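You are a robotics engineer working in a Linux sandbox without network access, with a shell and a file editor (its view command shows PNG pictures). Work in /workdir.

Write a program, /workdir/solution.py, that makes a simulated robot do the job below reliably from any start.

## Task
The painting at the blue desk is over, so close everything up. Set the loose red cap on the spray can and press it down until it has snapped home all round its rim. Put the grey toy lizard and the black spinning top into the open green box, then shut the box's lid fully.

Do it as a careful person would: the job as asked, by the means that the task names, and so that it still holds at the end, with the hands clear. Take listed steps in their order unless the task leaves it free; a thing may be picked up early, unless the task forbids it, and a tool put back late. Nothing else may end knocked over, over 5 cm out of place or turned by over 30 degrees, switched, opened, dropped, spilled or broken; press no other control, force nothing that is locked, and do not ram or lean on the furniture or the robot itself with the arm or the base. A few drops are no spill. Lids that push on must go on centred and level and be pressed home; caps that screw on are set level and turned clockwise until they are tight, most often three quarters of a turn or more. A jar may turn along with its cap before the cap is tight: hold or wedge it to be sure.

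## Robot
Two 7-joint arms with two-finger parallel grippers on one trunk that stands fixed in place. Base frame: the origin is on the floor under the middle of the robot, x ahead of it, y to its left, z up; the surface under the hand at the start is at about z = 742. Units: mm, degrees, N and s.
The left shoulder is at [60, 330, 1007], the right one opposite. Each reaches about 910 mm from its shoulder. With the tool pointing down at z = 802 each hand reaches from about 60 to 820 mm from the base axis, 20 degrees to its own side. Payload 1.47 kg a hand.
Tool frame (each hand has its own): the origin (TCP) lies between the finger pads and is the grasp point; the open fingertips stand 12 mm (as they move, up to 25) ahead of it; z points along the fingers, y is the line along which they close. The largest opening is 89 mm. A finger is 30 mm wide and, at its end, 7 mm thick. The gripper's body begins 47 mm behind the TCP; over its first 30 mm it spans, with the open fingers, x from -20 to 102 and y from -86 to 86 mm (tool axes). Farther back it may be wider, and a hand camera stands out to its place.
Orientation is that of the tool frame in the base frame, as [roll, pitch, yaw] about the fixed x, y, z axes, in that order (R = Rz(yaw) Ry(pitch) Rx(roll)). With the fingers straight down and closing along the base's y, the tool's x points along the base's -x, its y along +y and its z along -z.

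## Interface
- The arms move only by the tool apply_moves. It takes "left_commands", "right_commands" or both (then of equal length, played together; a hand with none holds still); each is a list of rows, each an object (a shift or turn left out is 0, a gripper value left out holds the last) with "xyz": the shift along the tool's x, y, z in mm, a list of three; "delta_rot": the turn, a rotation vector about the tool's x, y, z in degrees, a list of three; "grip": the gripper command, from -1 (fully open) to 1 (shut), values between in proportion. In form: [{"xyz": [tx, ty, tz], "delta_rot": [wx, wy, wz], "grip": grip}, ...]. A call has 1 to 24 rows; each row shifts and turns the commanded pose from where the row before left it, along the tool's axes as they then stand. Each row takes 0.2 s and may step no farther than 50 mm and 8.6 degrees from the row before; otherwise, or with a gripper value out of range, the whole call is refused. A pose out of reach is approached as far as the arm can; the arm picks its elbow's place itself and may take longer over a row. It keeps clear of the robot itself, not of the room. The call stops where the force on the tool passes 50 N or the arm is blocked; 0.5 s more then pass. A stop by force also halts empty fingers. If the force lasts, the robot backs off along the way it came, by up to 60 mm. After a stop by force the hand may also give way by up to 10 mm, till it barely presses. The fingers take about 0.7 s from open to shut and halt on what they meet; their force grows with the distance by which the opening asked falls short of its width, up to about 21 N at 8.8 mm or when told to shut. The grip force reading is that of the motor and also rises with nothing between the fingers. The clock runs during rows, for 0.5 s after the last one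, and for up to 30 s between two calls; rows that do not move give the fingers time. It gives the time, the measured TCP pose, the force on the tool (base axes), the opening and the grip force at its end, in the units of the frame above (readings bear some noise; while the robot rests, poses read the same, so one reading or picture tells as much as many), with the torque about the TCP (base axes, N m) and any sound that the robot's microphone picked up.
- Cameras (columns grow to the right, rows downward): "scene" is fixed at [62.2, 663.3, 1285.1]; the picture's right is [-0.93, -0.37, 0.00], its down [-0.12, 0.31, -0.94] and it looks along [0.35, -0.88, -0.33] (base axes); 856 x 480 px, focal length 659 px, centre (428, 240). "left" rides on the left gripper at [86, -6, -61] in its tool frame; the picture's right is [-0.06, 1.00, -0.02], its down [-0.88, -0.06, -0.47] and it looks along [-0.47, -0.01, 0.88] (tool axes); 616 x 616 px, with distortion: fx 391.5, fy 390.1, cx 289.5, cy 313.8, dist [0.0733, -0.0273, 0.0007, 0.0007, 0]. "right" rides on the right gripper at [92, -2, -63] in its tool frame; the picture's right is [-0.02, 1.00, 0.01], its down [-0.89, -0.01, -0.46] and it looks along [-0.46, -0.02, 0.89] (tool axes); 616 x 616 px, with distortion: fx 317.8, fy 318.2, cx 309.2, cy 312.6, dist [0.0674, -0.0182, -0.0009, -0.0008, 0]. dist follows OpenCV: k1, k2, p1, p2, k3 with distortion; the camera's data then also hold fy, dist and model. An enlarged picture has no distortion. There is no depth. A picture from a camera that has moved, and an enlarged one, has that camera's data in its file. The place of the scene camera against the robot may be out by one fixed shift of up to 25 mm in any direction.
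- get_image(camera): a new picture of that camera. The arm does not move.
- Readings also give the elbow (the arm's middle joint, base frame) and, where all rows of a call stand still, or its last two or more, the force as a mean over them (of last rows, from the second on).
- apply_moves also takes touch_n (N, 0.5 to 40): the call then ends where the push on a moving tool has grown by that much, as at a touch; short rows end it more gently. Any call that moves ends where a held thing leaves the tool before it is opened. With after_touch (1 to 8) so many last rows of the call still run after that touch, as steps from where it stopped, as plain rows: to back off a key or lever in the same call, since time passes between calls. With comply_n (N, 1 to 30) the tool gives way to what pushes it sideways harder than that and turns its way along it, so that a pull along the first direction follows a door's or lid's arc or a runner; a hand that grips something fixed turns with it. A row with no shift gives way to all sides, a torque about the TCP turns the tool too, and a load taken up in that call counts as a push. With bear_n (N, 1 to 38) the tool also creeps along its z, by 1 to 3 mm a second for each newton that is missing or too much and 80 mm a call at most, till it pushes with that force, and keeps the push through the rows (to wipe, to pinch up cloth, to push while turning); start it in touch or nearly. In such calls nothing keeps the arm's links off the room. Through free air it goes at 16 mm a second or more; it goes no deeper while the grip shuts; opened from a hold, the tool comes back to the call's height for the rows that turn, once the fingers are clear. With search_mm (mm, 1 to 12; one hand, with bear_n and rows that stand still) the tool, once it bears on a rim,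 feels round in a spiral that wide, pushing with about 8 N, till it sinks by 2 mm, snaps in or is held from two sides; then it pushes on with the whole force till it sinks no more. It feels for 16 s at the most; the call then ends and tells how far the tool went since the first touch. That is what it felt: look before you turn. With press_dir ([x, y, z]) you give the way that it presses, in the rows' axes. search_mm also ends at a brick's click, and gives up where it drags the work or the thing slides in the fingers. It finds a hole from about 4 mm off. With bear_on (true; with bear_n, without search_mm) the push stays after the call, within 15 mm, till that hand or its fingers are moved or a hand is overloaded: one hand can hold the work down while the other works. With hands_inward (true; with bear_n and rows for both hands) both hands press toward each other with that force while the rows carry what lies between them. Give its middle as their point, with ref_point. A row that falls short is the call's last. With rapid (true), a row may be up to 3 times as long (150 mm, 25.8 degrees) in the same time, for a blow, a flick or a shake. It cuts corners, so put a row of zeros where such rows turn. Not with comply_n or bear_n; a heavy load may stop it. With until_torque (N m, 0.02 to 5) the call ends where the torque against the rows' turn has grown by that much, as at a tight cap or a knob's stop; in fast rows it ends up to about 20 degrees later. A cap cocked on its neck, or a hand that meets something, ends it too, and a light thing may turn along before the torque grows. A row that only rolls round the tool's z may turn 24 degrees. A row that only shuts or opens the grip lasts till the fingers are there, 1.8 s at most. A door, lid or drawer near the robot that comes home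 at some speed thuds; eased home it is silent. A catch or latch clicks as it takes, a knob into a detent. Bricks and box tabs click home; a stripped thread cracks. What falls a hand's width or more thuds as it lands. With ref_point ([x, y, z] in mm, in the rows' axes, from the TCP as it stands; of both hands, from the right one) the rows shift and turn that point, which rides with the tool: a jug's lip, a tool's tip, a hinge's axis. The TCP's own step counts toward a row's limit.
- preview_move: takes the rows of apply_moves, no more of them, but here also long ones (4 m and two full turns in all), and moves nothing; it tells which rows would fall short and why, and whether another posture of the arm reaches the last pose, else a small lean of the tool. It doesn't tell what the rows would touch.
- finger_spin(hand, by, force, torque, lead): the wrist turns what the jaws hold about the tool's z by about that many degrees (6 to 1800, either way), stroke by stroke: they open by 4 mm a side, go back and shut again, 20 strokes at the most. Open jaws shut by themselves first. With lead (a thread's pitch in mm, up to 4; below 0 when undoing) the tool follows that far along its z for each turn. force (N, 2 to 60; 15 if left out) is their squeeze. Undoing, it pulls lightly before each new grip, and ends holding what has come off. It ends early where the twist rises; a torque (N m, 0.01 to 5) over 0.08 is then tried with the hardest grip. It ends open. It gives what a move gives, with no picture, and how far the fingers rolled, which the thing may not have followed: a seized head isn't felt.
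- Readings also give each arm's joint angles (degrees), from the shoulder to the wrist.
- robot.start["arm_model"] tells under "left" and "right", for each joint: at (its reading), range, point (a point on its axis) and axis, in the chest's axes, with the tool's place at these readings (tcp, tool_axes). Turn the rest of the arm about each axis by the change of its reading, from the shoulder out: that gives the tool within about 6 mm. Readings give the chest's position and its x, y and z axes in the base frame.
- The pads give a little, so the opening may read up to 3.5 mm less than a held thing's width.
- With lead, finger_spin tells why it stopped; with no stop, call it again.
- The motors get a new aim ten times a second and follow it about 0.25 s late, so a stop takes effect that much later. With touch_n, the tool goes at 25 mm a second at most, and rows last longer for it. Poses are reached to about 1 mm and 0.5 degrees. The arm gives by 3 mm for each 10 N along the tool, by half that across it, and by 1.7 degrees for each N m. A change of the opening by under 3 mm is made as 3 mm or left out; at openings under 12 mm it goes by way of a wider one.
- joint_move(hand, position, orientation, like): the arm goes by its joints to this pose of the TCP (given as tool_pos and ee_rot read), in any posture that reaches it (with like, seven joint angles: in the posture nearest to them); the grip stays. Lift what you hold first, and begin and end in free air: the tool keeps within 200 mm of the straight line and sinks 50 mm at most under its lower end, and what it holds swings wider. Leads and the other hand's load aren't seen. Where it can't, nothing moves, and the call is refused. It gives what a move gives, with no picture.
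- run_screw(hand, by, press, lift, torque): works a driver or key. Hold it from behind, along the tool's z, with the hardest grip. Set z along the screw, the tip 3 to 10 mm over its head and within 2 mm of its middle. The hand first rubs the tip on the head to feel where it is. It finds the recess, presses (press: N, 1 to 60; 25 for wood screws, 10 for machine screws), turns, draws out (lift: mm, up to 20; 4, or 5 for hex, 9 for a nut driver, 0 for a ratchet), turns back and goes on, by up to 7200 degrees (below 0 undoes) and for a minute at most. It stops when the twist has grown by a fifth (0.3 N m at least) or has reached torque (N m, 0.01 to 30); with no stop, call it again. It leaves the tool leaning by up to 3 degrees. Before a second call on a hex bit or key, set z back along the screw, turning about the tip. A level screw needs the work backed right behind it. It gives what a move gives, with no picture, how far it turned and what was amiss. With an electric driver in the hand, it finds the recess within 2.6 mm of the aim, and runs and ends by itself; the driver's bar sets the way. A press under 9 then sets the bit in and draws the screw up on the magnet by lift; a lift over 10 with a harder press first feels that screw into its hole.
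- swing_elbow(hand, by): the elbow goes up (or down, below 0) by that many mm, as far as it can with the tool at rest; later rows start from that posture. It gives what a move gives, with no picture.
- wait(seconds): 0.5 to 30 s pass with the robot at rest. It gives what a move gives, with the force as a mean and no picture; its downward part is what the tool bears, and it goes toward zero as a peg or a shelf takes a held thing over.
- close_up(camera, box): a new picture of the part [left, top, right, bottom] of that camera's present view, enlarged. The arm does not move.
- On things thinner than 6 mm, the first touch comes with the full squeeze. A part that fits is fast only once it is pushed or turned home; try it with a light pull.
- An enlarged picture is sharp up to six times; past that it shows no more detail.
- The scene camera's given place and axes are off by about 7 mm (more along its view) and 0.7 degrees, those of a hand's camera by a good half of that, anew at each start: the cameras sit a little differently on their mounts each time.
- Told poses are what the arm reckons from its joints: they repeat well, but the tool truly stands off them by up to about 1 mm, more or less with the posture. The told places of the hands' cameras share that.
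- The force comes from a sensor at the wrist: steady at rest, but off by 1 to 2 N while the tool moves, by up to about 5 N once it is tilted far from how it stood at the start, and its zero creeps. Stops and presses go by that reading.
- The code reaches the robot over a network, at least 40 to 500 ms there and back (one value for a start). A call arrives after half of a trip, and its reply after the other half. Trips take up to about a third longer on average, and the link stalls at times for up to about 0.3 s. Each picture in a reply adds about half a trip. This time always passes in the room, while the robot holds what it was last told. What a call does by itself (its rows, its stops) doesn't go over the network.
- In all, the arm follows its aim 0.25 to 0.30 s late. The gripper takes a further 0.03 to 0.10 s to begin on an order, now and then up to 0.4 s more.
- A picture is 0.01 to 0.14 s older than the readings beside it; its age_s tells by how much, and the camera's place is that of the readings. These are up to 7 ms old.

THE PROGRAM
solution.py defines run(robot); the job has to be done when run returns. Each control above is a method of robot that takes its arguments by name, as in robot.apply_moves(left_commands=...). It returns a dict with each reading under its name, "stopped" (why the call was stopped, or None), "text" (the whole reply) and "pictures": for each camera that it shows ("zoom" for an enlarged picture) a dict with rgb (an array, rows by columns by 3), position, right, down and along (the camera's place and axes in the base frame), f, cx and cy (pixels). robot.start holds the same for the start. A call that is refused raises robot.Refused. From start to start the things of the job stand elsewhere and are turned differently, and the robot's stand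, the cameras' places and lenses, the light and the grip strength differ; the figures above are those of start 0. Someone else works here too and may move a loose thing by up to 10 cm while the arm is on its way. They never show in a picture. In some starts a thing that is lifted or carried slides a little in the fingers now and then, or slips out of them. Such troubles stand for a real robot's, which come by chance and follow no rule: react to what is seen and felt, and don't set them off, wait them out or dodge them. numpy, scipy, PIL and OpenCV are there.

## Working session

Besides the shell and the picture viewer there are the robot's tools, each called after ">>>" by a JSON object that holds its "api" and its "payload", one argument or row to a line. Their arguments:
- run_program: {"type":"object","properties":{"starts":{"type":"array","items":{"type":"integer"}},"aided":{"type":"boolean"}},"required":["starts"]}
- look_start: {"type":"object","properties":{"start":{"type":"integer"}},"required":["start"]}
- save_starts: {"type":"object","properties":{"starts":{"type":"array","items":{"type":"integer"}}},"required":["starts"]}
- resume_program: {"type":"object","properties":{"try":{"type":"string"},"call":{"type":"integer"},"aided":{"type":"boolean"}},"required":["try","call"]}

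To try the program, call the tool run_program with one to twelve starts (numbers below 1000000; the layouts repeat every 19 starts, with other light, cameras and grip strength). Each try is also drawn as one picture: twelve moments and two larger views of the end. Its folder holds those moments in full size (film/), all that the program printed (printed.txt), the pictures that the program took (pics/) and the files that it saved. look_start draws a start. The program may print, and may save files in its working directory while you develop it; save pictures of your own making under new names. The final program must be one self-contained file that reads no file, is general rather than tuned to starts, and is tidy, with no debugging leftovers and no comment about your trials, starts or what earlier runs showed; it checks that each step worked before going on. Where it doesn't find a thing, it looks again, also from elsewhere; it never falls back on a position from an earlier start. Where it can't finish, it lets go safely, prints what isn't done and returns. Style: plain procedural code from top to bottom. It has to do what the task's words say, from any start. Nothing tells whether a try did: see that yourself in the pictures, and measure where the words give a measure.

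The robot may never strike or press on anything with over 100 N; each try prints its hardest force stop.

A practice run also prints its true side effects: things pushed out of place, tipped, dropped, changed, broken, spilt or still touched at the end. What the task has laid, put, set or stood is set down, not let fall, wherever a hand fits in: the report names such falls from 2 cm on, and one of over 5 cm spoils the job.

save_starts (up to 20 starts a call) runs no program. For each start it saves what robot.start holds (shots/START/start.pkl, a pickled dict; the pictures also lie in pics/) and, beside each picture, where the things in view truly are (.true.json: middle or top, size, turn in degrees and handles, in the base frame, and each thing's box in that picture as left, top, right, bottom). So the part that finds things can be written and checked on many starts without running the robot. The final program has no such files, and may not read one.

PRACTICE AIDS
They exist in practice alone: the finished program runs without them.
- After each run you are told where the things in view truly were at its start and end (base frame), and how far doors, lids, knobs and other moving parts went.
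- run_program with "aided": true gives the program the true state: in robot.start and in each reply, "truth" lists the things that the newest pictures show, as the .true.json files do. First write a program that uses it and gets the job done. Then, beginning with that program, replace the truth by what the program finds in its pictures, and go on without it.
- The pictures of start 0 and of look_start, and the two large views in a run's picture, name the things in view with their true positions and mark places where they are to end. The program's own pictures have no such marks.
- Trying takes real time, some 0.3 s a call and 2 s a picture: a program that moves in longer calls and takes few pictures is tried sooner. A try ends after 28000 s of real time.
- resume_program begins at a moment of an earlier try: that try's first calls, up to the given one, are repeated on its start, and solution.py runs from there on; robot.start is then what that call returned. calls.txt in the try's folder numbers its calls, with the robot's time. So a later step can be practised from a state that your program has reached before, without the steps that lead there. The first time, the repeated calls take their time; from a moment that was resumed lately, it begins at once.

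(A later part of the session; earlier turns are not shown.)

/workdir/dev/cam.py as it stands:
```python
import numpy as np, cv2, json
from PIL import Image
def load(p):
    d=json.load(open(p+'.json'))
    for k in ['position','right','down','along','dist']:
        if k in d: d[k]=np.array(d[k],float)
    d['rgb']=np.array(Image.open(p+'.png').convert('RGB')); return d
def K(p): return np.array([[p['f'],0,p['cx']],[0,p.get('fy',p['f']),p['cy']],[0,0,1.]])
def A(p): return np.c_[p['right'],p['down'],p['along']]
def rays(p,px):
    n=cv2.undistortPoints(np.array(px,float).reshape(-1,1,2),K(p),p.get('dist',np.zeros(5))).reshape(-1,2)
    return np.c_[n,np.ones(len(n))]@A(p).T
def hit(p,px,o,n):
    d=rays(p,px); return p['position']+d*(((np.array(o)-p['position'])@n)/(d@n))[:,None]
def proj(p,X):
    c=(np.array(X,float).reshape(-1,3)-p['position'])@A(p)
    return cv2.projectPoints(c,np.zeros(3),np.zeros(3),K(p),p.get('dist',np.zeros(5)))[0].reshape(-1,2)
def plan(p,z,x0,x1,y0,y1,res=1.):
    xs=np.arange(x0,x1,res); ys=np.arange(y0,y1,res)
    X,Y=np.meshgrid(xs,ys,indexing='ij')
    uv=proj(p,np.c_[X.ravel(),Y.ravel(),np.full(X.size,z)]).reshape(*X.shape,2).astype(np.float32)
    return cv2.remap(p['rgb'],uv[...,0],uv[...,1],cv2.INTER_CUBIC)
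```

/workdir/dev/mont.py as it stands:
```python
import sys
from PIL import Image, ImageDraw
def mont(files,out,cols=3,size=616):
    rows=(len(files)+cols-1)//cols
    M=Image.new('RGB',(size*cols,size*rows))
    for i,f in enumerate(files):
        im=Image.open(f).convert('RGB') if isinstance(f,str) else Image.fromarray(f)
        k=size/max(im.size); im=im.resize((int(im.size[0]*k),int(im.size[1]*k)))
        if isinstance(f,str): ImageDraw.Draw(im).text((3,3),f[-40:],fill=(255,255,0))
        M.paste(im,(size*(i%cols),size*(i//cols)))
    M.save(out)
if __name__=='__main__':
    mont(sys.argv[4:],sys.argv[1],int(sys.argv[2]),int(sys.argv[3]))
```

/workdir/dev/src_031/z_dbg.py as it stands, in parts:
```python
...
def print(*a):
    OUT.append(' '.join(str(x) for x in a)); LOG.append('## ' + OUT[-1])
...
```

View /tmp/a.png

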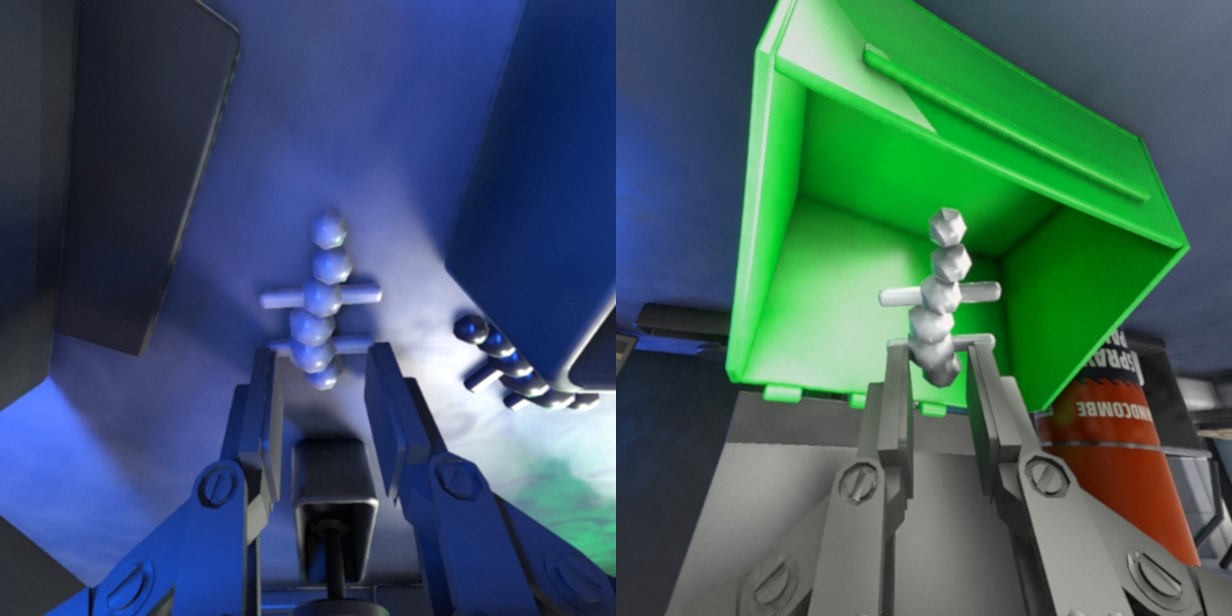

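>>> {"api": "run_program", "payload": {
  "starts": [61,62,63],
  "aided": true
}}

```text
start 61: the program ran to its end; ended at 648 s after 365 calls; force stops 0; side effects: none; picture: runs/033_start61/film.png
truly, at the start (base frame, mm): spray can middle [438.0, -42.0, 834.0], turned -89.0 degrees; toy lizard middle [633.0, -499.0, 756.0], turned -94.0 degrees; green parts box inside top [379.0, -169.0, 754.0], turned -102.0 degrees; spinning top middle [641.0, -340.0, 777.0], turned 159.0 degrees; green parts box lid middle [430.0, -179.0, 929.0], turned to 112.0 degrees (shut 0.0, open 112.0); spool feeder lid middle [667.0, -38.0, 943.0], turned to -0.0 degrees (shut 0.0, open 72.0); model tower middle [511.0, -537.0, 783.0], turned -96.0 degrees; spool feeder dry button middle [502.0, -217.0, 785.0], slid to -0.0 (shut 0.0, open 3.0); lid middle [391.0, 81.0, 775.0], turned -124.0 degrees; green parts box middle [376.0, -168.0, 811.0], turned -102.0 degrees; toy lizard middle [559.0, -466.0, 756.0], turned -36.0 degrees; filament spool middle [683.0, 5.0, 873.0], turned -6.0 degrees; gantry lead middle [528.0, 222.0, 830.0]; filament spool middle [673.0, -82.0, 873.0], turned -6.0 degrees; model tree middle [548.0, -589.0, 787.0], turned -56.0 degrees; model tower middle [502.0, -631.0, 783.0], turned -16.0 degrees
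truly, at the end (base frame, mm): spray can middle [440.0, -44.0, 834.0], turned -90.0 degrees; green parts box inside top [382.0, -162.0, 754.0], turned -102.0 degrees; green parts box lid middle [382.0, -162.0, 857.0], turned to -0.0 degrees (shut 0.0, open 112.0); lid middle [440.0, -44.0, 913.0], turned -108.0 degrees; green parts box middle [379.0, -161.0, 811.0], turned -102.0 degrees; spool feeder dry button middle [502.0, -217.0, 785.0], slid to -0.0 (shut 0.0, open 3.0); open printer stop button middle [410.0, 284.0, 776.0], slid to -0.0 (shut 0.0, open 3.0); open printer preheat button middle [407.0, 256.0, 776.0], slid to -0.0 (shut 0.0, open 3.0); gantry lead middle [528.0, 222.0, 830.0]; spool feeder lid middle [667.0, -38.0, 943.0], turned to -0.0 degrees (shut 0.0, open 72.0); filament spool middle [664.0, -170.0, 873.0], turned -6.0 degrees; filament spool middle [673.0, -82.0, 873.0], turned -6.0 degrees; open printer gantry middle [662.0, 443.0, 999.0], slid to -0.0 (shut -112.0, open 100.0); filament tube middle [652.0, 459.0, 1176.0]; spool feeder middle [665.0, -46.0, 814.0], turned -96.0 degrees; filament spool middle [683.0, 5.0, 873.0], turned -6.0 degrees
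truly, parts that move: green parts box lid turns from 0 (shut) to 112 (open) degrees: 112 at the start, -0 to 112 on the way, -0 at the end; spool feeder lid turns from 0 (shut) to 72 (open) degrees: -0 at the start, -0 to -0 on the way, -0 at the end; spool feeder dry button slides from 0 (shut) to 3 (open) mm: -0 at the start, -0 to -0 on the way, -0 at the end; open printer preheat button slides from 0 (shut) to 3 (open) mm: -0 at the start, -0 to -0 on the way, -0 at the end; open printer stop button slides from 0 (shut) to 3 (open) mm: -0 at the start, -0 to -0 on the way, -0 at the end; open printer start button slides from 0 (shut) to 3 (open) mm: -0 at the start, -0 to -0 on the way, -0 at the end; open printer gantry slides from -112 (shut) to 100 (open) mm: -0 at the start, -0 to -0 on the way, -0 at the end; open printer power switch turns from 0 (shut) to 50 (open) degrees: 50 at the start, 50 to 50 on the way, 50 at the end

start 62: the program ran to its end; ended at 825 s after 495 calls; force stops 0; side effects: none; picture: runs/033_start62/film.png
truly, at the start (base frame, mm): spray can middle [315.0, 62.0, 834.0], turned -139.0 degrees; toy lizard middle [640.0, -454.0, 748.0], turned -77.0 degrees; green parts box inside top [379.0, -124.0, 746.0], turned -104.0 degrees; spinning top middle [629.0, -319.0, 769.0], turned -18.0 degrees; green parts box lid middle [425.0, -136.0, 922.0], turned to 106.7 degrees (shut 0.0, open 112.0); spool feeder lid middle [675.0, -7.0, 935.0], turned to -0.0 degrees (shut 0.0, open 72.0); green parts box middle [376.0, -124.0, 803.0], turned -104.0 degrees; lid middle [481.0, 130.0, 769.0], turned -55.0 degrees; spool feeder dry button middle [508.0, -184.0, 777.0], slid to -0.0 (shut 0.0, open 3.0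); gantry lead middle [538.0, 255.0, 822.0]; filament spool middle [691.0, 36.0, 865.0], turned -7.0 degrees; filament spool middle [681.0, -51.0, 865.0], turned -7.0 degrees; filament spool middle [702.0, 124.0, 865.0], turned 172.0 degrees; filament spool middle [670.0, -138.0, 865.0], turned -7.0 degrees
truly, at the end (base frame, mm): 
truly, parts that move: green parts box lid turns from 0 (shut) to 112 (open) degrees: 106.7 at the start, 106.5 to 106.7 on the way, 106.5 at the end; spool feeder lid turns from 0 (shut) to 72 (open) degrees: -0 at the start, -0 to -0 on the way, -0 at the end; spool feeder dry button slides from 0 (shut) to 3 (open) mm: -0 at the start, -0 to -0 on the way, -0 at the end; open printer preheat button slides from 0 (shut) to 3 (open) mm: -0 at the start, -0 to -0 on the way, -0 at the end; open printer stop button slides from 0 (shut) to 3 (open) mm: -0 at the start, -0 to -0 on the way, -0 at the end; open printer start button slides from 0 (shut) to 3 (open) mm: -0 at the start, -0 to -0 on the way, -0 at the end; open printer next file button slides from 0 (shut) to 3 (open) mm: -0 at the start, -0 to -0 on the way, -0 at the end; open printer power switch turns from 0 (shut) to 50 (open) degrees: 50 at the start, 50 to 50 on the way, 50 at the end

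start 63: the program ran to its end; ended at 603 s after 371 calls; force stops 0; side effects: none; picture: runs/033_start63/film.png
truly, at the start (base frame, mm): spray can middle [323.0, 51.0, 846.0], turned -105.0 degrees; toy lizard middle [619.0, -415.0, 756.0], turned -90.0 degrees; green parts box inside top [348.0, -101.0, 754.0], turned -94.0 degrees; spinning top middle [599.0, -280.0, 777.0], turned -20.0 degrees; green parts box lid middle [400.0, -105.0, 930.0], turned to 112.0 degrees (shut 0.0, open 112.0); spool feeder lid middle [627.0, 39.0, 943.0], turned to -0.0 degrees (shut 0.0, open 72.0); green parts box middle [345.0, -101.0, 811.0], turned -94.0 degrees; filament spool middle [641.0, 84.0, 873.0], turned -4.0 degrees; filament spool middle [636.0, -4.0, 873.0], turned -4.0 degrees; lid middle [420.0, 164.0, 778.0], turned -118.0 degrees; filament spool middle [647.0, 171.0, 873.0], turned 175.0 degrees; gantry lead middle [481.0, 291.0, 830.0]
truly, at the end (base frame, mm): spray can middle [323.0, 50.0, 846.0], turned -105.0 degrees; green parts box inside top [350.0, -95.0, 754.0], turned -94.0 degrees; green parts box lid middle [350.0, -95.0, 857.0], turned to -0.0 degrees (shut 0.0, open 112.0); lid middle [323.0, 50.0, 936.0], turned -118.0 degrees; green parts box middle [347.0, -95.0, 811.0], turned -94.0 degrees; spool feeder dry button middle [470.0, -146.0, 785.0], slid to -0.0 (shut 0.0, open 3.0); gantry lead middle [481.0, 291.0, 830.0]; open printer preheat button middle [355.0, 322.0, 776.0], slid to -0.0 (shut 0.0, open 3.0); open printer stop button middle [357.0, 350.0, 776.0], slid to -0.0 (shut 0.0, open 3.0); open printer start button middle [359.0, 378.0, 776.0], slid to -0.0 (shut 0.0, open 3.0); open printer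 next file button middle [361.0, 406.0, 776.0], slid to -0.0 (shut 0.0, open 3.0); spool feeder lid middle [627.0, 39.0, 943.0], turned to -0.0 degrees (shut 0.0, open 72.0); filament spool middle [630.0, -92.0, 873.0], turned -4.0 degrees; open printer power switch middle [365.0, 478.0, 787.0], turned to 50.0 degrees (shut 0.0, open 50.0); filament spool middle [636.0, -4.0, 873.0], turned -4.0 degrees; open printer gantry middle [601.0, 520.0, 999.0], slid to -0.0 (shut -112.0, open 100.0)
truly, parts that move: green parts box lid turns from 0 (shut) to 112 (open) degrees: 112 at the start, -0 to 112 on the way, -0 at the end; spool feeder lid turns from 0 (shut) to 72 (open) degrees: -0 at the start, -0 to -0 on the way, -0 at the end; open printer preheat button slides from 0 (shut) to 3 (open) mm: -0 at the start, -0 to -0 on the way, -0 at the end; spool feeder dry button slides from 0 (shut) to 3 (open) mm: -0 at the start, -0 to -0 on the way, -0 at the end; open printer stop button slides from 0 (shut) to 3 (open) mm: -0 at the start, -0 to -0 on the way, -0 at the end; open printer start button slides from 0 (shut) to 3 (open) mm: -0 at the start, -0 to -0 on the way, -0 at the end; open printer next file button slides from 0 (shut) to 3 (open) mm: -0 at the start, -0 to -0 on the way, -0 at the end; open printer power switch turns from 0 (shut) to 50 (open) degrees: 50 at the start, 50 to 50 on the way, 50 at the end
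```

```bash
cd /workdir/dev && export OMP_NUM_THREADS=1; python sm.py 033; cd ../runs; for s in 61 62 63; do echo == $s; grep -n "green parts box:" 033_start$s/log.txt | sed 's/| green parts box lid.*//' | cut -c1-330; done
```

```text
033_start61 Fcap100 Fcan78 G(388,82 y-12 l10 w61) cap100 cap100 cap87 L G(437,-42 y48 l10 w61) <<SLIP>>
   Fcap90 Fcan89 G(315,47 y180 l30 w61) cap95 cap96 cap83 L(14,-1/14,-1) G(441,-37 y219 l30 w61) can61! held(1.2 1.1 1.2 -0.6 1.5 91) f11.1 p-1.9snap cap95 h9.5 cap95! Fbox81 Fbox69 box84 c0 Fliz88 G(632,-473 y86 l0 w22) liz84 liz69 f4.9 liz53 box57! f11.6 box65! c9 Fbox73 box84 c9 Ftop79 G(641,-340 y75 l10 w50) top85 top69 top56 box74 f14.5 box85 c16 Fbox72 f19.3 p-4.5click box74 <<Done: th>>
033_start62 Fcap100 Fcan91 G(477,129 y4 l20 w67) cap100 cap100 cap98 L(-5,1/-10,2) G(311,62 y3 l20 w67) can48! held(-5.9 -0.8 2.8 0.3 -0.2 98) f9.9 p-1.7snap cap90 h8.8 cap88 Fbox82 Fbox85 box86 c0 Fliz89 G(632,-428 y104 l0 w22) liz79 liz72! f6.1 liz63 box30 f13.6 box38 c21 Fbox80 box91 c8 Ftop81 G(629,-317 y75 l10 w50) top91! top73 top60 <<the right hand cannot reach [ 354. -101.  912.]>>
   Fbox74 box90 c8 Ftop91 G(401,-290 y75 l10 w50) top79 top76 top56 <<the right hand cannot reach [ 355. -101.  907.]>>
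   <<SLIP>>
   Fbox77 box87 c8 Ftop67(t180) G(475,-357 y75 l10 w22) top62 top71 top68 <<the right hand cannot reach [ 355. -100.  910.]>>
   Fbox78 box91 c8 Ftop73(t177) G(401,-291 y75 l10 w22) top60 top70 top65 <<the right hand cannot reach [ 355. -100.  910.]>>
   Fbox72 box90 c8 <<stopped in row 4 (right hand): the arm was blocked (forearm on something outside); the com>>
   <<stopped in row 1 (right hand): the arm was blocked (forearm on something outside); the com>>
   <<stopped in row 1 (right hand): the arm was blocked (forearm on something outside); the com>>
   <<Not done>>
033_start63 Fcap100 Fcan84 G(417,162 y20 l10 w70) cap100 cap100 cap96 L G(321,49 y19 l10 w69) can50 held(0.4 0.5 -1.3 -0.2 0.2 98) f10.3 p-1.4snap cap90 h8.8 cap90 Fbox71 Fbox70 box76 c0 Fliz89 G(616,-390 y90 l0 w22) liz88! liz74 f6.4 liz60! box50! f15.2 box56! c9 Fbox66 box72 c9 Ftop83 G(599,-279 y75 l10 w50) top90! top75! top60! <<the hand has lost its hold>>
   <<SLIP>>
   Fbox75 box71 c9 Ftop90(t70) G(415,-293 y166 l10 w50) top86 top91 top93 box62 f11.4 box74 c23 Fbox64 f17.0 p-4.5click box84 <<Done: th>>
== 61
2:1 swing_elbow right t1.5 [390.3, -396.6, 1120.1] [180.0, 0.0, -179.9] w88.7 F[-0.1, 0.4, 0.1] q[-85, -46, 43, 114, 30, 101, 134] e[81, -141, 1236]   | lid: 391 81 775 t0 y-124 | spray can: 438 -42 834 t0 y-89 | grey: 633 -499 756 t0 y-94 | black: 559 -466 756 t0 y-36 | spinning top: 641 -340 777 t0 y159 | green parts box: 376 
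269:265 apply_moves right t466.1 [362.6, -158.0, 892.7] [-175.0, 27.7, -163.7] w22.0 F[-0.1, 0.1, 0.0] q[-12, -50, 60, 165, 54, 30, 165] e[-134, -242, 1214]   | grey: 352 -162 859 t28 y-164 | green parts box: 378 -161 811 t0 y-102 
273:269 apply_moves right t475.2 [388.7, -157.0, 803.1] [-178.7, 21.1, -164.8] w22.0 F[-0.3, 0.3, -0.9] q[-40, -15, 84, 161, 52, 4, 159] e[39, -243, 1290] stopped in row 3 (right hand): the force  | grey: 374 -161 771 t20 y-165 | green parts box: 379 -161 811 t0 y-102
== 62
2:1 swing_elbow right t1.2 [358.4, -292.4, 1144.3] [-180.0, 0.0, 179.9] w88.7 F[-0.1, 0.0, -0.1] q[-64, -50, 37, 114, 29, 106, 150] e[5, -136, 1227]   | lid: 481 130 769 t0 y-55 | spray can: 315 62 834 t0 y-139 | spinning top: 629 -319 769 t0 y-18 | green parts box: 376 -124 803 t0 y-104 
220:216 apply_moves right t318.7 [362.7, -111.9, 884.4] [-175.1, 27.6, -165.8] w22.1 F[-0.5, -0.3, -0.1] q[-16, -46, 69, 160, 52, 28, 175] e[-120, -227, 1220]   | grey: 352 -115 851 t28 y-166 | green parts box: 382 -100 803 t0 y-105 
228:222 apply_moves right t330.6 [362.8, -112.6, 885.2] [-174.8, 27.5, -165.7] w28.9 F[-0.6, -0.6, -0.2] q[-18, -52, 71, 159, 58, 32, 171] e[-133, -210, 1200]   | grey: 373 -115 752 t0 y-166 | green parts box: 382 -101 803 t0 y-105 
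== 63
2:1 swing_elbow right t1.4 [264.1, -180.7, 1178.6] [-180.0, -0.1, -179.9] w88.9 F[0.0, 0.0, 0.0] q[-39, -55, 30, 111, 28, 116, 172] e[-89, -173, 1211]   | lid: 420 164 778 t0 y-118 | spray can: 323 51 846 t0 y-105 | spinning top: 599 -280 777 t0 y-20 | green parts box: 345 -101 811 t0 y-94 
224:218 apply_moves right t329.5 [328.2, -92.7, 893.7] [-175.4, 27.5, -155.6] w22.0 F[-0.3, 0.5, 0.2] q[-5, -50, 64, 163, 55, 31, 167] e[-148, -263, 1209]   | grey: 320 -97 859 t31 y-155 | green parts box: 346 -95 811 t0 y-94 
229:222 apply_moves right t337.9 [354.6, -88.2, 806.8] [-178.2, 21.6, -156.3] w22.0 F[-0.5, 0.9, 0.3] q[-34, -27, 92, 156, 68, 13, 152] e[-20, -209, 1267] stopped in row 3 (right hand): the force  | grey: 343 -93 774 t24 y-156 | green parts box: 347 -95 811 t0 y-94
365:363 apply_moves right t592.9 [307.2, -92.8, 867.9] [-179.8, 0.3, -156.3] w0.0 F[-1.2, 0.3, 10.4] q[-42, -79, 71, 144, 69, 91, 147] e[-118, -102, 1078]   | green parts box: 347 -94 811 t0 y-94 
368:366 apply_moves right t597.2 [305.7, -92.8, 866.5] [-179.9, -0.1, -156.8] w0.0 F[-0.4, 0.7, 0.9] q[-42, -79, 72, 144, 68, 91, 148] e[-118, -102, 1079]   | grey: 341 -94 760 t0 y-156 | green parts box: 347 -95 811 t0 y-94 
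```

```bash
cd /workdir/runs; grep -v " wait \|get_image" 033_start62/log.txt | awk -F' ' '($1+0>=208 && $1+0<=345) || /^##/ && p {print; p=1} $1+0>345{p=0}' | sed 's/apply_moves right/R/; s/ F\[[^]]*\]//; s/| green parts box lid.*//; s/|.*//' | grep -v "conf\|found" | cut -c1-190
```

```text
208 R t299.8 [633.3, -429.3, 816.1] [-179.9, 0.0, -76.4] w32.0 q[-138, -59, 109, 95, 60, 70, 32] e[288, -192, 1139]  
209 R t300.6 [632.4, -430.1, 816.2] [-179.9, 0.1, -75.8] w32.0 q[-138, -59, 109, 95, 60, 70, 32] e[289, -193, 1140]  
210 R t304.6 [633.0, -429.5, 771.9] [179.7, -0.3, -75.9] w32.0 q[-139, -63, 112, 96, 63, 66, 31] e[297, -192, 1120] stopped in row 17 (right hand): the forc  
##   feel pick_up 6.1
213 R t308.1 [632.8, -429.7, 772.4] [179.7, -0.1, -75.8] w22.1 q[-139, -63, 112, 96, 63, 67, 31] e[297, -192, 1121]   
214 R t312.9 [398.0, -312.7, 807.4] [-180.0, 9.9, -140.3] w22.1 q[-76, -55, 80, 154, 77, 63, 86] e[55, -87, 1178]   
215 R t316.1 [339.0, -291.4, 865.4] [-174.9, 22.8, -159.1] w22.1 q[-2, -51, 22, 181, 32, 27, 148] e[-136, -300, 1229]   
216 R t318.7 [362.7, -111.9, 884.4] [-175.1, 27.6, -165.8] w22.1 q[-16, -46, 69, 160, 52, 28, 175] e[-120, -227, 1220]   
219 R t325.6 [387.7, -111.7, 802.1] [-178.1, 22.1, -166.6] w22.1 q[-46, -31, 98, 153, 70, 15, 156] e[-13, -178, 1252]   
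220 R t326.9 [388.5, -111.6, 795.9] [-178.6, 21.6, -166.8] w22.1 q[-49, -30, 101, 152, 72, 14, 154] e[-3, -176, 1253] stopped in row 3 (right hand): the force  
##   feel put_in_box 13.6
221 R t328.6 [388.5, -111.6, 796.0] [-178.6, 21.6, -166.8] w28.9 q[-49, -30, 101, 152, 72, 14, 154] e[-3, -176, 1253]   
222 R t330.6 [362.8, -112.6, 885.2] [-174.8, 27.5, -165.7] w28.9 q[-18, -52, 71, 159, 58, 32, 171] e[-133, -210, 1200]   
223 R t332.9 [368.7, -120.6, 1021.5] [173.0, -13.3, -166.1] w28.9 q[-55, -37, 64, 116, 36, 98, 166] e[8, -172, 1254]  
224 R t334.4 [368.8, -120.5, 1021.6] [173.0, -13.3, -166.1] w88.7 q[-55, -37, 64, 116, 36, 98, 166] e[9, -173, 1253]  
##   covered 21.96
227 R t337.6 [379.7, -169.6, 1054.7] [179.9, 0.1, -130.1] w88.7 q[-40, -41, 47, 123, 29, 87, 128] e[-42, -192, 1250]  
228 R t338.4 [379.7, -169.9, 1054.7] [180.0, 0.0, -130.3] w88.7 q[-40, -41, 47, 123, 29, 87, 128] e[-42, -192, 1250]  
231 R t341.5 [379.7, -240.2, 1055.1] [179.9, 0.2, -164.8] w88.7 q[-50, -47, 44, 127, 31, 90, 148] e[-33, -160, 1233]  
234 R t344.3 [450.3, -220.3, 1045.2] [-179.8, -22.1, -160.3] w88.7 q[-92, -24, 93, 96, 16, 103, 158] e[117, -208, 1272]  
237 swing_elbow right t347.1 [450.5, -220.5, 1045.0] [-179.8, -22.0, -160.3] w88.7 q[-96, -52, 76, 93, 36, 115, 138] e[137, -113, 1196]  
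238 R t350.9 [373.1, -98.3, 1023.1] [173.2, -13.7, -167.6] w88.7 q[-72, -59, 64, 110, 52, 115, 155] e[31, -85, 1174]  
239 R t351.7 [373.0, -98.4, 1023.0] [173.0, -13.8, -167.6] w88.7 q[-72, -59, 64, 110, 52, 115, 155] e[31, -86, 1174]  
##   covered 8.55
242 R t355.3 [328.4, -190.0, 1028.1] [179.8, 0.1, -168.4] w88.7 q[-58, -73, 46, 132, 46, 106, 143] e[-48, -78, 1125]  
243 swing_elbow right t356.3 [328.5, -189.8, 1028.1] [179.8, 0.2, -168.4] w88.7 q[-48, -63, 46, 134, 40, 97, 151] e[-77, -122, 1171]  
244 R t358.1 [341.2, -335.1, 1001.1] [-179.8, -19.9, -134.7] w88.7 q[-54, -43, 49, 134, 14, 87, 115] e[-11, -162, 1241]  
245 R t358.9 [341.1, -334.8, 1001.2] [-179.7, -19.9, -134.8] w88.7 q[-54, -43, 49, 134, 14, 87, 115] e[-11, -162, 1242]  
248 R t362.8 [398.6, -345.4, 994.4] [-179.8, -15.2, -165.4] w88.7 q[-73, -34, 60, 124, 20, 87, 141] e[63, -179, 1263]  
251 R t365.9 [488.0, -340.9, 995.0] [179.8, 8.2, -174.9] w88.7 q[-72, -33, 59, 127, 35, 66, 145] e[61, -181, 1265]  
254 R t369.5 [618.8, -350.0, 995.2] [179.8, -15.0, -160.1] w88.7 q[-144, -44, 119, 67, 28, 99, 141] e[268, -239, 1200]  
257 R t374.2 [648.5, -335.2, 1009.3] [-179.8, -22.0, -95.0] w88.7 q[-133, -36, 123, 77, 8, 80, 89] e[230, -217, 1224]  
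260 R t377.5 [648.5, -359.3, 979.9] [179.7, -17.8, -54.9] w88.7 q[-133, -22, 127, 99, 4, 55, 51] e[189, -254, 1264]  
263 swing_elbow right t380.5 [648.5, -359.8, 980.9] [179.9, -17.9, -54.9] w88.7 q[-116, -54, 90, 96, 46, 69, 25] e[213, -138, 1176]  
##   grasp [ 629.5 -317.8  796.5    9.7   -2.6   75. ] 50
264 R t387.7 [648.1, -359.6, 980.1] [179.8, -17.9, -54.9] w61.5 q[-116, -54, 91, 96, 46, 69, 25] e[211, -139, 1176]  
265 R t389.9 [594.4, -317.7, 1016.3] [179.9, 9.9, -105.0] w61.5 q[-118, -45, 86, 94, 54, 92, 71] e[204, -172, 1214]  
266 R t391.9 [629.7, -317.5, 1015.5] [179.8, 9.9, -104.9] w61.5 q[-127, -47, 93, 85, 56, 94, 73] e[234, -189, 1203]  
267 R t397.0 [630.2, -317.7, 901.6] [-179.6, 10.2, -104.9] w61.5 q[-125, -53, 99, 97, 64, 81, 67] e[241, -163, 1174]  
270 R t402.8 [629.2, -318.6, 842.9] [179.7, 9.9, -105.4] w61.5 q[-126, -58, 103, 99, 69, 78, 65] e[252, -153, 1150]  
273 R t406.4 [629.4, -318.2, 844.7] [-179.7, 9.7, -104.7] w61.5 q[-125, -58, 102, 100, 69, 77, 64] e[251, -153, 1150]  
274 R t407.2 [629.4, -318.4, 843.4] [179.9, 10.4, -104.8] w61.5 q[-126, -58, 103, 100, 69, 78, 64] e[252, -155, 1150]  
275 R t408.0 [629.4, -318.2, 844.7] [179.7, 9.9, -105.4] w61.5 q[-126, -58, 102, 99, 68, 78, 65] e[252, -153, 1151]  
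276 R t411.8 [630.0, -318.3, 797.4] [-179.8, 9.7, -104.8] w61.5 q[-127, -61, 107, 101, 73, 73, 62] e[261, -149, 1132]  
279 R t415.6 [630.0, -318.6, 797.8] [-179.7, 10.1, -105.1] w49.6 q[-127, -61, 107, 101, 73, 73, 62] e[261, -149, 1132]   
280 R t419.2 [403.1, -291.9, 833.6] [-179.9, 9.9, -139.8] w49.6 q[-72, -61, 76, 153, 75, 70, 91] e[34, -75, 1158]   
281 R t423.2 [351.1, -115.8, 911.2] [-162.4, 15.4, -166.0] w49.6 q[-31, -67, 72, 145, 47, 63, 175] e[-140, -149, 1132]   
282 R t424.1 [351.0, -116.1, 911.3] [-162.4, 15.4, -166.0] w49.6 q[-31, -67, 72, 145, 47, 63, 175] e[-140, -149, 1132]  
283 R t424.9 [351.0, -116.0, 911.3] [-162.4, 15.4, -166.0] w49.6 q[-31, -67, 72, 145, 47, 63, 175] e[-140, -149, 1132]  
## stow: the right hand cannot reach [ 354. -101.  912.]
284 R t428.7 [403.1, -291.9, 828.2] [-179.5, 9.8, -139.9] w49.6 q[-48, -22, 57, 157, 45, 34, 110] e[34, -235, 1288]   
285 R t430.9 [402.1, -290.5, 798.2] [-179.6, 10.3, -140.0] w49.6 q[-51, -13, 62, 158, 44, 24, 111] e[68, -265, 1297]   
286 R t431.9 [402.1, -290.7, 798.3] [-179.6, 10.3, -140.0] w57.1 q[-51, -13, 62, 158, 44, 24, 111] e[68, -265, 1297]   
287 R t434.9 [402.4, -290.8, 1032.9] [-179.6, 10.3, -140.0] w57.1 q[-44, -43, 35, 136, 32, 76, 117] e[-39, -190, 1250]  
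288 R t436.4 [348.0, -170.0, 1054.6] [-180.0, 0.0, -119.4] w57.1 q[-34, -46, 43, 127, 29, 89, 117] e[-71, -193, 1237]  
289 R t437.6 [348.1, -170.1, 1054.6] [-180.0, 0.0, -119.4] w88.7 q[-34, -46, 43, 127, 29, 89, 117] e[-71, -193, 1237]  
292 R t440.6 [349.3, -240.1, 1055.2] [179.8, 0.2, -153.9] w88.7 q[-45, -51, 40, 131, 30, 92, 137] e[-59, -159, 1219]  
295 R t444.1 [418.1, -219.2, 1044.3] [175.5, -21.7, -148.6] w88.7 q[-74, -19, 80, 103, 13, 101, 151] e[86, -228, 1285]  
298 swing_elbow right t447.0 [418.5, -219.4, 1044.3] [175.6, -21.6, -148.6] w88.7 q[-88, -52, 71, 100, 34, 114, 126] e[106, -106, 1197]  
299 R t450.8 [373.1, -98.7, 1022.1] [172.9, -13.5, -167.7] w88.7 q[-73, -62, 63, 110, 54, 117, 154] e[33, -77, 1163]  
300 R t452.4 [373.4, -100.1, 1023.2] [173.0, -13.4, -167.8] w88.7 q[-73, -62, 63, 110, 54, 117, 154] e[33, -77, 1163]  
##   covered 8.68
303 R t455.4 [327.7, -189.5, 1027.5] [179.9, 0.1, -168.3] w88.7 q[-60, -75, 46, 132, 48, 108, 142] e[-43, -73, 1114]  
304 swing_elbow right t456.4 [328.2, -189.4, 1027.7] [-180.0, 0.0, -168.2] w88.7 q[-47, -62, 46, 134, 40, 97, 152] e[-78, -124, 1173]  
305 R t458.4 [307.5, -335.1, 1000.3] [176.0, -19.7, -123.4] w88.7 q[-45, -46, 42, 139, 11, 89, 106] e[-45, -173, 1236]  
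306 R t459.2 [307.6, -334.8, 1000.3] [176.2, -19.8, -123.6] w88.7 q[-45, -46, 42, 139, 11, 89, 107] e[-45, -173, 1236]  
309 R t462.1 [368.7, -345.4, 994.9] [176.8, -15.1, -153.7] w88.7 q[-61, -34, 50, 129, 17, 87, 131] e[31, -191, 1269]  
312 R t465.1 [456.4, -340.4, 995.2] [-178.6, 7.9, -164.1] w88.7 q[-61, -35, 50, 133, 32, 66, 136] e[27, -186, 1265]  
315 R t468.2 [587.3, -349.8, 996.1] [177.4, -14.9, -148.5] w88.7 q[-137, -35, 119, 79, 21, 94, 131] e[233, -235, 1230]  
318 R t472.1 [617.0, -335.9, 1009.4] [175.4, -21.2, -83.4] w88.7 q[-130, -28, 125, 87, 1, 77, 82] e[200, -230, 1251]  
321 R t475.3 [616.6, -360.0, 980.1] [176.3, -18.0, -43.2] w88.7 q[-130, -13, 128, 107, -5, 52, 46] e[156, -279, 1284]  
324 swing_elbow right t478.5 [616.6, -360.5, 981.1] [176.5, -18.0, -43.4] w88.7 q[-108, -51, 87, 105, 44, 65, 13] e[183, -129, 1190]  
##   grasp [ 401.6 -290.9  794.4    9.7   -2.6   75. ] 50
325 R t509.5 [616.5, -360.3, 980.7] [176.5, -17.9, -43.5] w61.9 q[-108, -51, 87, 105, 44, 65, 14] e[183, -129, 1190]  
326 R t511.9 [366.7, -290.7, 1032.6] [-179.9, 10.2, -105.2] w61.9 q[-74, -63, 43, 134, 48, 103, 62] e[30, -82, 1171]  
327 R t514.0 [401.5, -290.7, 1033.0] [179.9, 10.1, -104.7] w61.9 q[-78, -58, 49, 129, 49, 100, 63] e[52, -94, 1188]  
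328 R t519.8 [400.8, -292.4, 900.5] [179.9, 10.0, -105.1] w61.9 q[-77, -62, 64, 145, 63, 86, 58] e[52, -75, 1160]  
331 R t525.6 [401.3, -289.4, 838.1] [179.9, 10.1, -105.1] w61.9 q[-79, -63, 75, 149, 72, 80, 55] e[62, -68, 1150]  
334 R t529.3 [400.9, -289.6, 839.6] [-179.6, 9.9, -105.0] w61.9 q[-78, -63, 75, 149, 73, 79, 55] e[59, -68, 1148]  
335 R t530.1 [401.3, -289.3, 839.6] [179.9, 10.0, -105.1] w61.9 q[-79, -63, 75, 148, 72, 80, 55] e[62, -69, 1150]  
336 R t533.9 [401.3, -289.5, 793.4] [179.9, 10.0, -105.1] w61.9 q[-82, -63, 85, 150, 80, 75, 52] e[76, -65, 1144]  
339 R t537.9 [401.4, -289.4, 793.8] [179.9, 10.0, -105.0] w49.6 q[-82, -63, 85, 150, 80, 75, 52] e[76, -65, 1144]   
340 R t540.0 [401.0, -289.5, 923.5] [179.9, 10.1, -105.0] w49.6 q[-76, -62, 61, 143, 60, 88, 59] e[47, -77, 1164]   
341 R t544.7 [349.1, -120.2, 906.1] [-161.7, 15.5, -165.7] w49.6 q[-30, -67, 72, 146, 47, 62, 175] e[-144, -152, 1132]   
342 R t545.5 [349.1, -120.4, 906.1] [-161.7, 15.5, -165.7] w49.6 q[-30, -67, 72, 146, 47, 62, 175] e[-144, -152, 1132]  
343 R t546.3 [349.1, -120.4, 906.1] [-161.7, 15.5, -165.7] w49.6 q[-30, -67, 72, 146, 47, 62, 175] e[-144, -152, 1132]  
## stow: the right hand cannot reach [ 355. -101.  907.]
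344 R t549.9 [385.1, -283.2, 919.9] [-177.1, 7.0, -116.7] w38.4 q[-32, -36, 36, 152, 31, 56, 98] e[-40, -229, 1268] stopped in row 16 (right hand): the held thud 
## back_off: what was held has slipped from the fingers
345 R t551.7 [384.1, -283.6, 1033.3] [-177.0, 7.0, -116.8] w38.4 q[-33, -41, 28, 137, 25, 75, 101] e[-59, -221, 1257]   
```

```bash
cd /workdir/runs; grep -v " wait \|get_image" 033_start62/log.txt | tail -38 | sed 's/apply_moves right/R/; s/ F\[[^]]*\]//; s/|.*//' | grep -v "conf\|found" | cut -c1-190; cd ../dev; cat kin.py simarm.py
```

```text
450 R t760.1 [400.9, -291.1, 842.2] [-179.8, 9.8, -105.1] w34.3 q[-77, -58, 74, 149, 69, 75, 56] e[56, -82, 1173]  
453 R t763.9 [400.8, -291.3, 843.7] [179.7, 9.9, -105.2] w34.3 q[-77, -58, 74, 148, 69, 76, 56] e[58, -82, 1171]  
454 R t767.7 [401.5, -290.6, 796.5] [-180.0, 10.1, -104.9] w34.3 q[-81, -57, 84, 150, 77, 70, 53] e[76, -80, 1168]  
457 R t771.5 [401.6, -290.5, 796.6] [-180.0, 10.1, -104.9] w23.5 q[-81, -57, 84, 150, 77, 70, 53] e[76, -80, 1168]   
458 R t773.5 [401.0, -290.8, 923.0] [-179.8, 10.1, -104.8] w23.5 q[-74, -59, 60, 143, 58, 85, 60] e[40, -87, 1177]   
459 R t778.3 [350.3, -117.4, 909.5] [-162.0, 15.6, -165.6] w23.5 q[-30, -67, 72, 146, 47, 62, 175] e[-143, -151, 1132]   
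460 R t779.1 [350.2, -117.7, 909.5] [-162.0, 15.6, -165.6] w23.5 q[-30, -67, 72, 146, 47, 62, 175] e[-143, -151, 1132]   
461 R t779.9 [350.2, -117.7, 909.5] [-162.0, 15.6, -165.6] w23.5 q[-30, -67, 72, 146, 47, 62, 175] e[-143, -151, 1132]  
## stow: the right hand cannot reach [ 355. -100.  910.]
462 R t784.9 [401.2, -290.5, 826.4] [-179.9, 9.9, -105.5] w23.5 q[-32, -13, 37, 155, 30, 36, 84] e[54, -289, 1302]   
463 R t787.5 [401.9, -290.1, 796.6] [-179.9, 10.4, -104.5] w23.5 q[-32, -6, 37, 156, 29, 28, 83] e[86, -307, 1303] stopped in row 8 (right hand): the force  
464 R t788.9 [401.9, -290.1, 796.6] [-179.9, 10.4, -104.5] w31.3 q[-32, -6, 37, 156, 29, 28, 83] e[86, -307, 1303]  
465 R t791.9 [402.0, -289.7, 1034.0] [-179.8, 10.4, -104.5] w31.3 q[-31, -32, 24, 133, 24, 76, 89] e[-29, -250, 1280]  
466 R t793.3 [344.9, -169.8, 1054.7] [180.0, 0.1, -118.2] w31.3 q[-29, -44, 40, 128, 27, 87, 119] e[-75, -214, 1246]  
467 R t794.5 [345.4, -170.2, 1054.8] [179.9, 0.0, -118.2] w88.7 q[-29, -43, 40, 128, 26, 87, 119] e[-73, -214, 1246]  
470 R t797.6 [345.4, -240.1, 1054.6] [179.9, -0.1, -153.3] w88.7 q[-40, -49, 37, 132, 27, 91, 139] e[-68, -177, 1228]  
473 R t800.3 [415.5, -219.6, 1045.7] [175.3, -21.5, -147.0] w88.7 q[-67, -12, 78, 104, 8, 100, 155] e[87, -260, 1295]  
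476 swing_elbow right t803.2 [415.6, -219.5, 1045.2] [175.3, -21.4, -147.0] w88.7 q[-87, -51, 71, 101, 33, 113, 126] e[100, -110, 1203]  
477 R t806.9 [373.9, -97.8, 1022.8] [172.9, -13.3, -167.6] w88.7 q[-73, -61, 63, 110, 54, 116, 154] e[33, -80, 1167]  
478 R t807.7 [374.0, -98.1, 1022.7] [172.8, -13.3, -167.6] w88.7 q[-73, -61, 63, 110, 54, 116, 154] e[33, -80, 1167]  
##   covered 8.82
481 R t810.5 [328.2, -190.0, 1027.7] [179.9, -0.1, -168.6] w88.7 q[-60, -74, 46, 132, 47, 108, 142] e[-43, -74, 1119]  
482 swing_elbow right t811.6 [327.9, -189.5, 1028.0] [-179.9, -0.3, -168.5] w88.7 q[-47, -62, 46, 134, 39, 97, 152] e[-78, -126, 1174]  
483 R t813.6 [305.4, -335.4, 1000.4] [175.7, -19.3, -122.2] w88.7 q[-44, -46, 41, 139, 11, 89, 105] e[-49, -176, 1236]  
484 R t814.5 [305.6, -335.0, 1000.7] [175.9, -19.4, -122.3] w88.7 q[-44, -46, 41, 139, 11, 89, 106] e[-49, -176, 1237]  
487 R t817.5 [365.8, -345.4, 994.9] [176.7, -14.9, -153.0] w88.7 q[-60, -34, 49, 130, 16, 87, 131] e[26, -191, 1269]  
490 R t820.4 [454.9, -339.7, 995.7] [-178.2, 7.8, -163.0] w88.7 q[-60, -35, 49, 133, 31, 66, 135] e[25, -188, 1266]  
493 R t823.2 [516.6, -341.1, 994.5] [-178.4, -5.7, -154.8] w88.7 q[-77, 0, 78, 111, -4, 72, 156] e[113, -330, 1299] stopped in row 4 (right hand): the arm w 
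## stow: stopped in row 4 (right hand): the arm was blocked (forearm on something outside); the commanded pose is now the measured one
494 R t824.2 [514.9, -340.3, 994.6] [-178.5, -6.0, -154.4] w88.7 q[-77, 0, 78, 111, -4, 73, 156] e[113, -330, 1299] stopped in row 1 (right hand): the arm w 
## back_off: stopped in row 1 (right hand): the arm was blocked (forearm on something outside); the commanded pose is now the measured one
495 R t825.2 [512.7, -338.6, 993.5] [-179.1, -6.5, -154.1] w88.7 q[-77, 0, 78, 111, -4, 74, 156] e[112, -332, 1300] stopped in row 1 (right hand): the arm w 
## back_off: stopped in row 1 (right hand): the arm was blocked (forearm on something outside); the commanded pose is now the measured one
## Not done: putting the spinning top into the box; shutting the box
import numpy as np, pickle
from scipy.spatial.transform import Rotation as Rot
def fk(m,q):
    R=np.eye(3); t=np.zeros(3); pts=[]; ax=[]
    for i in range(7):
        p=np.array(m['point'][i]); a=np.array(m['axis'][i])
        pts.append(R@p+t); ax.append(R@a)
        Ri=Rot.from_rotvec(a*np.radians(q[i]-m['at'][i])).as_matrix()
        t=t+R@(p-Ri@p); R=R@Ri
    o=np.array([0,0,1007.])
    return np.array(pts)+o,np.array(ax),R@np.array(m['tcp'])+t+o,R@np.array(m['tool_axes']).T
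from scipy.optimize import least_squares
def swivel(P):
    s,e,w=P[0],P[3],P[4]; a=(w-s)/np.linalg.norm(w-s); up=np.array([0,0,1.])-a*a[2]; up/=np.linalg.norm(up); l=np.cross(up,a)
    return np.degrees(np.arctan2((e-s)@l,(e-s)@up))
def ik(m,p,R,sw,q0):
    def f(q):
        P,_,t,Q=fk(m,q); return np.r_[t-p,300*Rot.from_matrix(Q.T@R).as_rotvec(),swivel(P)-sw,1e-3*(q-q0)]
    r=least_squares(f,q0); return r.x,np.linalg.norm(r.fun[:6])
def ceil(p): return ((1456+0.724*(p[1]+205))-p[2])*0.81
import sys; sys.path.insert(0,'/workdir/dev')
exec(open('/workdir/src/a_head.py').read()+open('/workdir/src/b_motion.py').read())
from kin import fk,swivel
import pickle
np.set_printoptions(precision=0,suppress=True,linewidth=200)
def sim(m,q,a,b,n=30):
    q=q.copy()
    for p in np.linspace(a,b,n):
      for _ in range(2):
        P,ax,tc,Q=fk(m,q); J=np.r_[np.cross(ax,tc-P).T,ax.T]
        q+=np.degrees(np.linalg.pinv(J)@np.r_[p[:3]-tc,Rotation.from_matrix(axes_of(p)@Q.T).as_rotvec()])
    return q
if __name__=='__main__':
  for s in (0,3,4):
    d=pickle.load(open(f'/workdir/shots/{s}/start.pkl','rb')); m=d['arm_model']['left']; q=np.array(d['left_joint angles'])
    a=pose_at(d['left_tool_pos'],0)
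    for b in [pose_at([330,60,1100],0),pose_at([480,60,1080],10,-25),pose_at([400,20,1080],80,-8),pose_at([430,90,1080],160,-10),pose_at([345,201,1030],0),pose_at([345,201,790],0),pose_at([345,201,1030],0),pose_at([300,220,1000],0),pose_at([330,300,1080],30)]:
        q=sim(m,q,a,b); a=b; P=fk(m,q)[0]; print(b,q,P[3],round(swivel(P)))
    print()
```

```bash
cd /workdir/dev; cat t_null.py; python - <<'E'
import pickle,numpy as np
np.set_printoptions(precision=1,suppress=True,linewidth=200)
d=pickle.load(open('/workdir/shots/0/start.pkl','rb'))
for h in ('left','right'):
    m=d['arm_model'][h]
    for k in m: print(h,k,np.array(m[k]).tolist())
E
cat data.py | head -40; cat lay.py | head -30
```

```text
from data import *
MJ=pickle.load(open('mounts_joint.pkl','rb')); R={}; rng=np.random.default_rng(1)
def thing(n,T):
    if n=='can': t=T['spray can']; return can_outline,upright(np.r_[t['centre'][:2],t['foot_top_z'][0]],0,t['size'][2]/2.7)
    if n=='cap': t=T['lid']; return cap_outline,upright(np.r_[t['centre'][:2],t['foot_top_z'][0]],0,T['spray can']['size'][2]/2.7)
    if n=='box': b=T['green parts box inside']; return box_outline,upright(np.r_[b['top'][:2],T['green parts box']['foot_top_z'][0]],b['yaw']+90,T['green parts box']['size'][0]/158)
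    if n=='top': t=T['spinning top']; return top_outline,upright(np.r_[t['centre'][:2],t['foot_top_z'][1]-3.75])
    if n=='liz': t=T['grey']; return lizard_outline,upright(np.r_[t['centre'][:2],t['foot_top_z'][0]+5],t['yaw']+180)
if __name__=='__main__':
  for d in sorted(glob.glob('/workdir/runs/015_*')):
    M=run_pics(d)
    for n,tags in (('can',('cap_high','can_high','can_low')),('cap',('cap_high','cap_low','cap_at')),('box',('box_side','box_front','inside','lid_shut')),('top',('spinning top_hover','spinning top_low','spinning top_at')),('liz',('grey_hover','grey_low','grey_at'))):
        for tag in tags:
          for m in [m for m in M if m['tag']==tag][:1]:
            v=view(m,MJ[d,m['hand']]); o,t=thing(n,v.truth); sp=[2,2,1,0,0,0,0]
            r=R.setdefault((n,tag),[[],[]]); r[0].append(fit_outline([v],o,t,sp)[1][0])
            r[1]+=[fit_outline([v],o,shifted(t,heading(rng.uniform(0,360))*rng.uniform(25,90)),sp)[1][0] for _ in range(12)]
  for k,(a,b) in R.items(): print(k,np.int32(np.sort(a)*100),np.int32(np.percentile(b,[50,90,100])*100))
left at [40.75, -13.22, -2.64, 108.9, -0.58, 84.35, -141.72]
left range [[-175.0, 175.0], [-116.0, 118.0], [-175.0, 175.0], [-3.0, 181.0], [-175.0, 175.0], [-95.0, 178.0], [-175.0, 175.0]]
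left point [[60.0, 330.0, 0.0], [60.0, 330.0, 0.0], [9.2, 373.8, 285.2], [49.5, 342.3, 297.2], [323.7, 127.2, 340.4], [323.7, 127.2, 340.4], [383.3, 80.1, 243.3]]
left axis [[0.0, 0.0, -1.0], [0.6528, 0.7575, 0.0], [0.1733, -0.1493, -0.9735], [0.6182, 0.786, -0.0105], [-0.7815, 0.616, 0.0992], [0.619, 0.7854, -0.0005], [0.0008, 0.0, 1.0]]
left slides [False, False, False, False, False, False, False]
left tcp [383.2, 80.1, 93.5]
left tool_axes [[-1.0, -0.0007, 0.0008], [-0.0007, 1.0, 0.0], [-0.0008, 0.0, -1.0]]
right at [-70.47, -70.9, 31.21, 106.57, 42.03, 132.98, 152.3]
right range [[-175.0, 175.0], [-116.0, 118.0], [-175.0, 175.0], [-3.0, 181.0], [-175.0, 175.0], [-95.0, 178.0], [-175.0, 175.0]]
right point [[60.0, -330.0, 0.0], [60.0, -330.0, 0.0], [-32.6, -69.1, 95.9], [-2.0, -73.8, 138.3], [209.3, -126.3, 413.8], [209.3, -126.3, 413.8], [276.5, -161.6, 316.8]]
right axis [[0.0, 0.0, 1.0], [0.9424, 0.3344, 0.0], [-0.316, 0.8906, 0.3272], [0.7493, 0.4458, -0.4897], [0.6479, -0.3406, 0.6813], [0.4649, 0.8854, 0.0005], [-0.0002, 0.0007, -1.0]]
right slides [False, False, False, False, False, False, False]
right tcp [276.5, -161.5, 167.0]
right tool_axes [[-1.0, 0.0001, 0.0002], [0.0001, 1.0, 0.0007], [-0.0002, 0.0007, -1.0]]
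import sys,glob,pickle,os,json,time; sys.path.insert(0,'/workdir/dev')
import numpy as np, cv2
from cam import load
from mont import mont
np.set_printoptions(precision=1,suppress=True,linewidth=200)
def run_pics(d):
    M=pickle.load(open(d+'/meta.pkl','rb')); F=[f[:-4] for f in sorted(glob.glob(d+'/pics/*.png')) if not os.path.basename(f).startswith('000')]
    assert len(M)==len(F),(d,len(M),len(F))
    for m,f in zip(M,F): m['file']=f
    return M
DEBUG=True
for f in sorted(glob.glob('/workdir/src/[abcde]_*.py')):
    if 'truth' not in f and 'task0' not in f: exec(compile(open(f).read(),f,'exec'))
def soften(errors, scale): return np.sign(errors) * scale * np.sqrt(np.log1p((errors / scale) ** 2))
from scipy.optimize import least_squares
_C={}
def view(m,mount=np.zeros(6)):
    f=m['file']+'.view'
    if os.path.exists(f): v=pickle.load(open(f,'rb'))
    else:
        v=view_of(load(m['file']),m['pose'],mount); pickle.dump(v,open(f,'wb'))
    v.pose=true_pose(m,v); remount(v,mount); v.opening=m['width']; v.tag=m['tag']; v.truth=m['truth']; return v
def draw(v,dashes,k=2,size=260,im=None,col=None):
    im=cv2.resize(v.rgb,None,fx=k,fy=k,interpolation=cv2.INTER_CUBIC); im=np.uint8((im/255.)**.7*255)
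    q=project(v,dashes.mean(1))*k+(k-1)/2
    for a,g in zip(q,gaps(v,dashes)): cv2.circle(im,tuple(int(x*16) for x in a),20,(0,255,0) if abs(g)<1 else (255,0,255),-1,cv2.LINE_AA,4)
    c=((q.min(0)+q.max(0))/2).astype(int).clip(size,616*k-size)
    return im[c[1]-size:c[1]+size,c[0]-size:c[0]+size].copy()

def true_pose(m,v):
    st=m['file'].split('_start')[1].split('/')[0]; h=m['hand']
    if int(m['file'].split('runs/')[1][:3])>15: return m['pose']
    if (st,h) not in _C:
        S=pickle.load(open(f'/workdir/shots/{st}/start.pkl','rb')); p=S['pictures'][h]
        R=Rotation.from_euler('xyz',S[h+'_ee_rot'],degrees=True).as_matrix(); A=np.c_[p['right'],p['down'],p['along']]
        _C[st,h]=(np.subtract(S[h+'_tool_pos'],p['position'])@A,A.T@R)
    t,R=_C[st,h]
    return present(SimpleNamespace(read={h+'_tool_pos':v.told_place+v.told_axes@t,h+'_ee_rot':Rotation.from_matrix(v.told_axes@R).as_euler('xyz',degrees=True)}),h)
import glob,pickle,re,numpy as np
seen={}
for d in sorted(glob.glob('../runs/01[4-7]*')):
    try: M=pickle.load(open(d+'/meta.pkl','rb'))
    except Exception: continue
    s=int(d.split('start')[1]); F={}
    for m in M:
        for k,t in m['truth'].items(): F.setdefault(k,t)
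    seen[s]=F
for s in sorted(seen):
    F=seen[s]
    print(s,' | '.join(f"{k[:7]} {int(F[k]['centre'][0])},{int(F[k]['centre'][1])}"+(f" y{F[k].get('yaw')}" if k in('green parts box',) else '') for k in ('lid','spray can','green parts box','grey','black','spinning top','nozzle tray','black tray','spool feeder') if k in F))
for k in ('nozzle tray','black tray','spool feeder','relief picture'): print(k,F.get(k))
```

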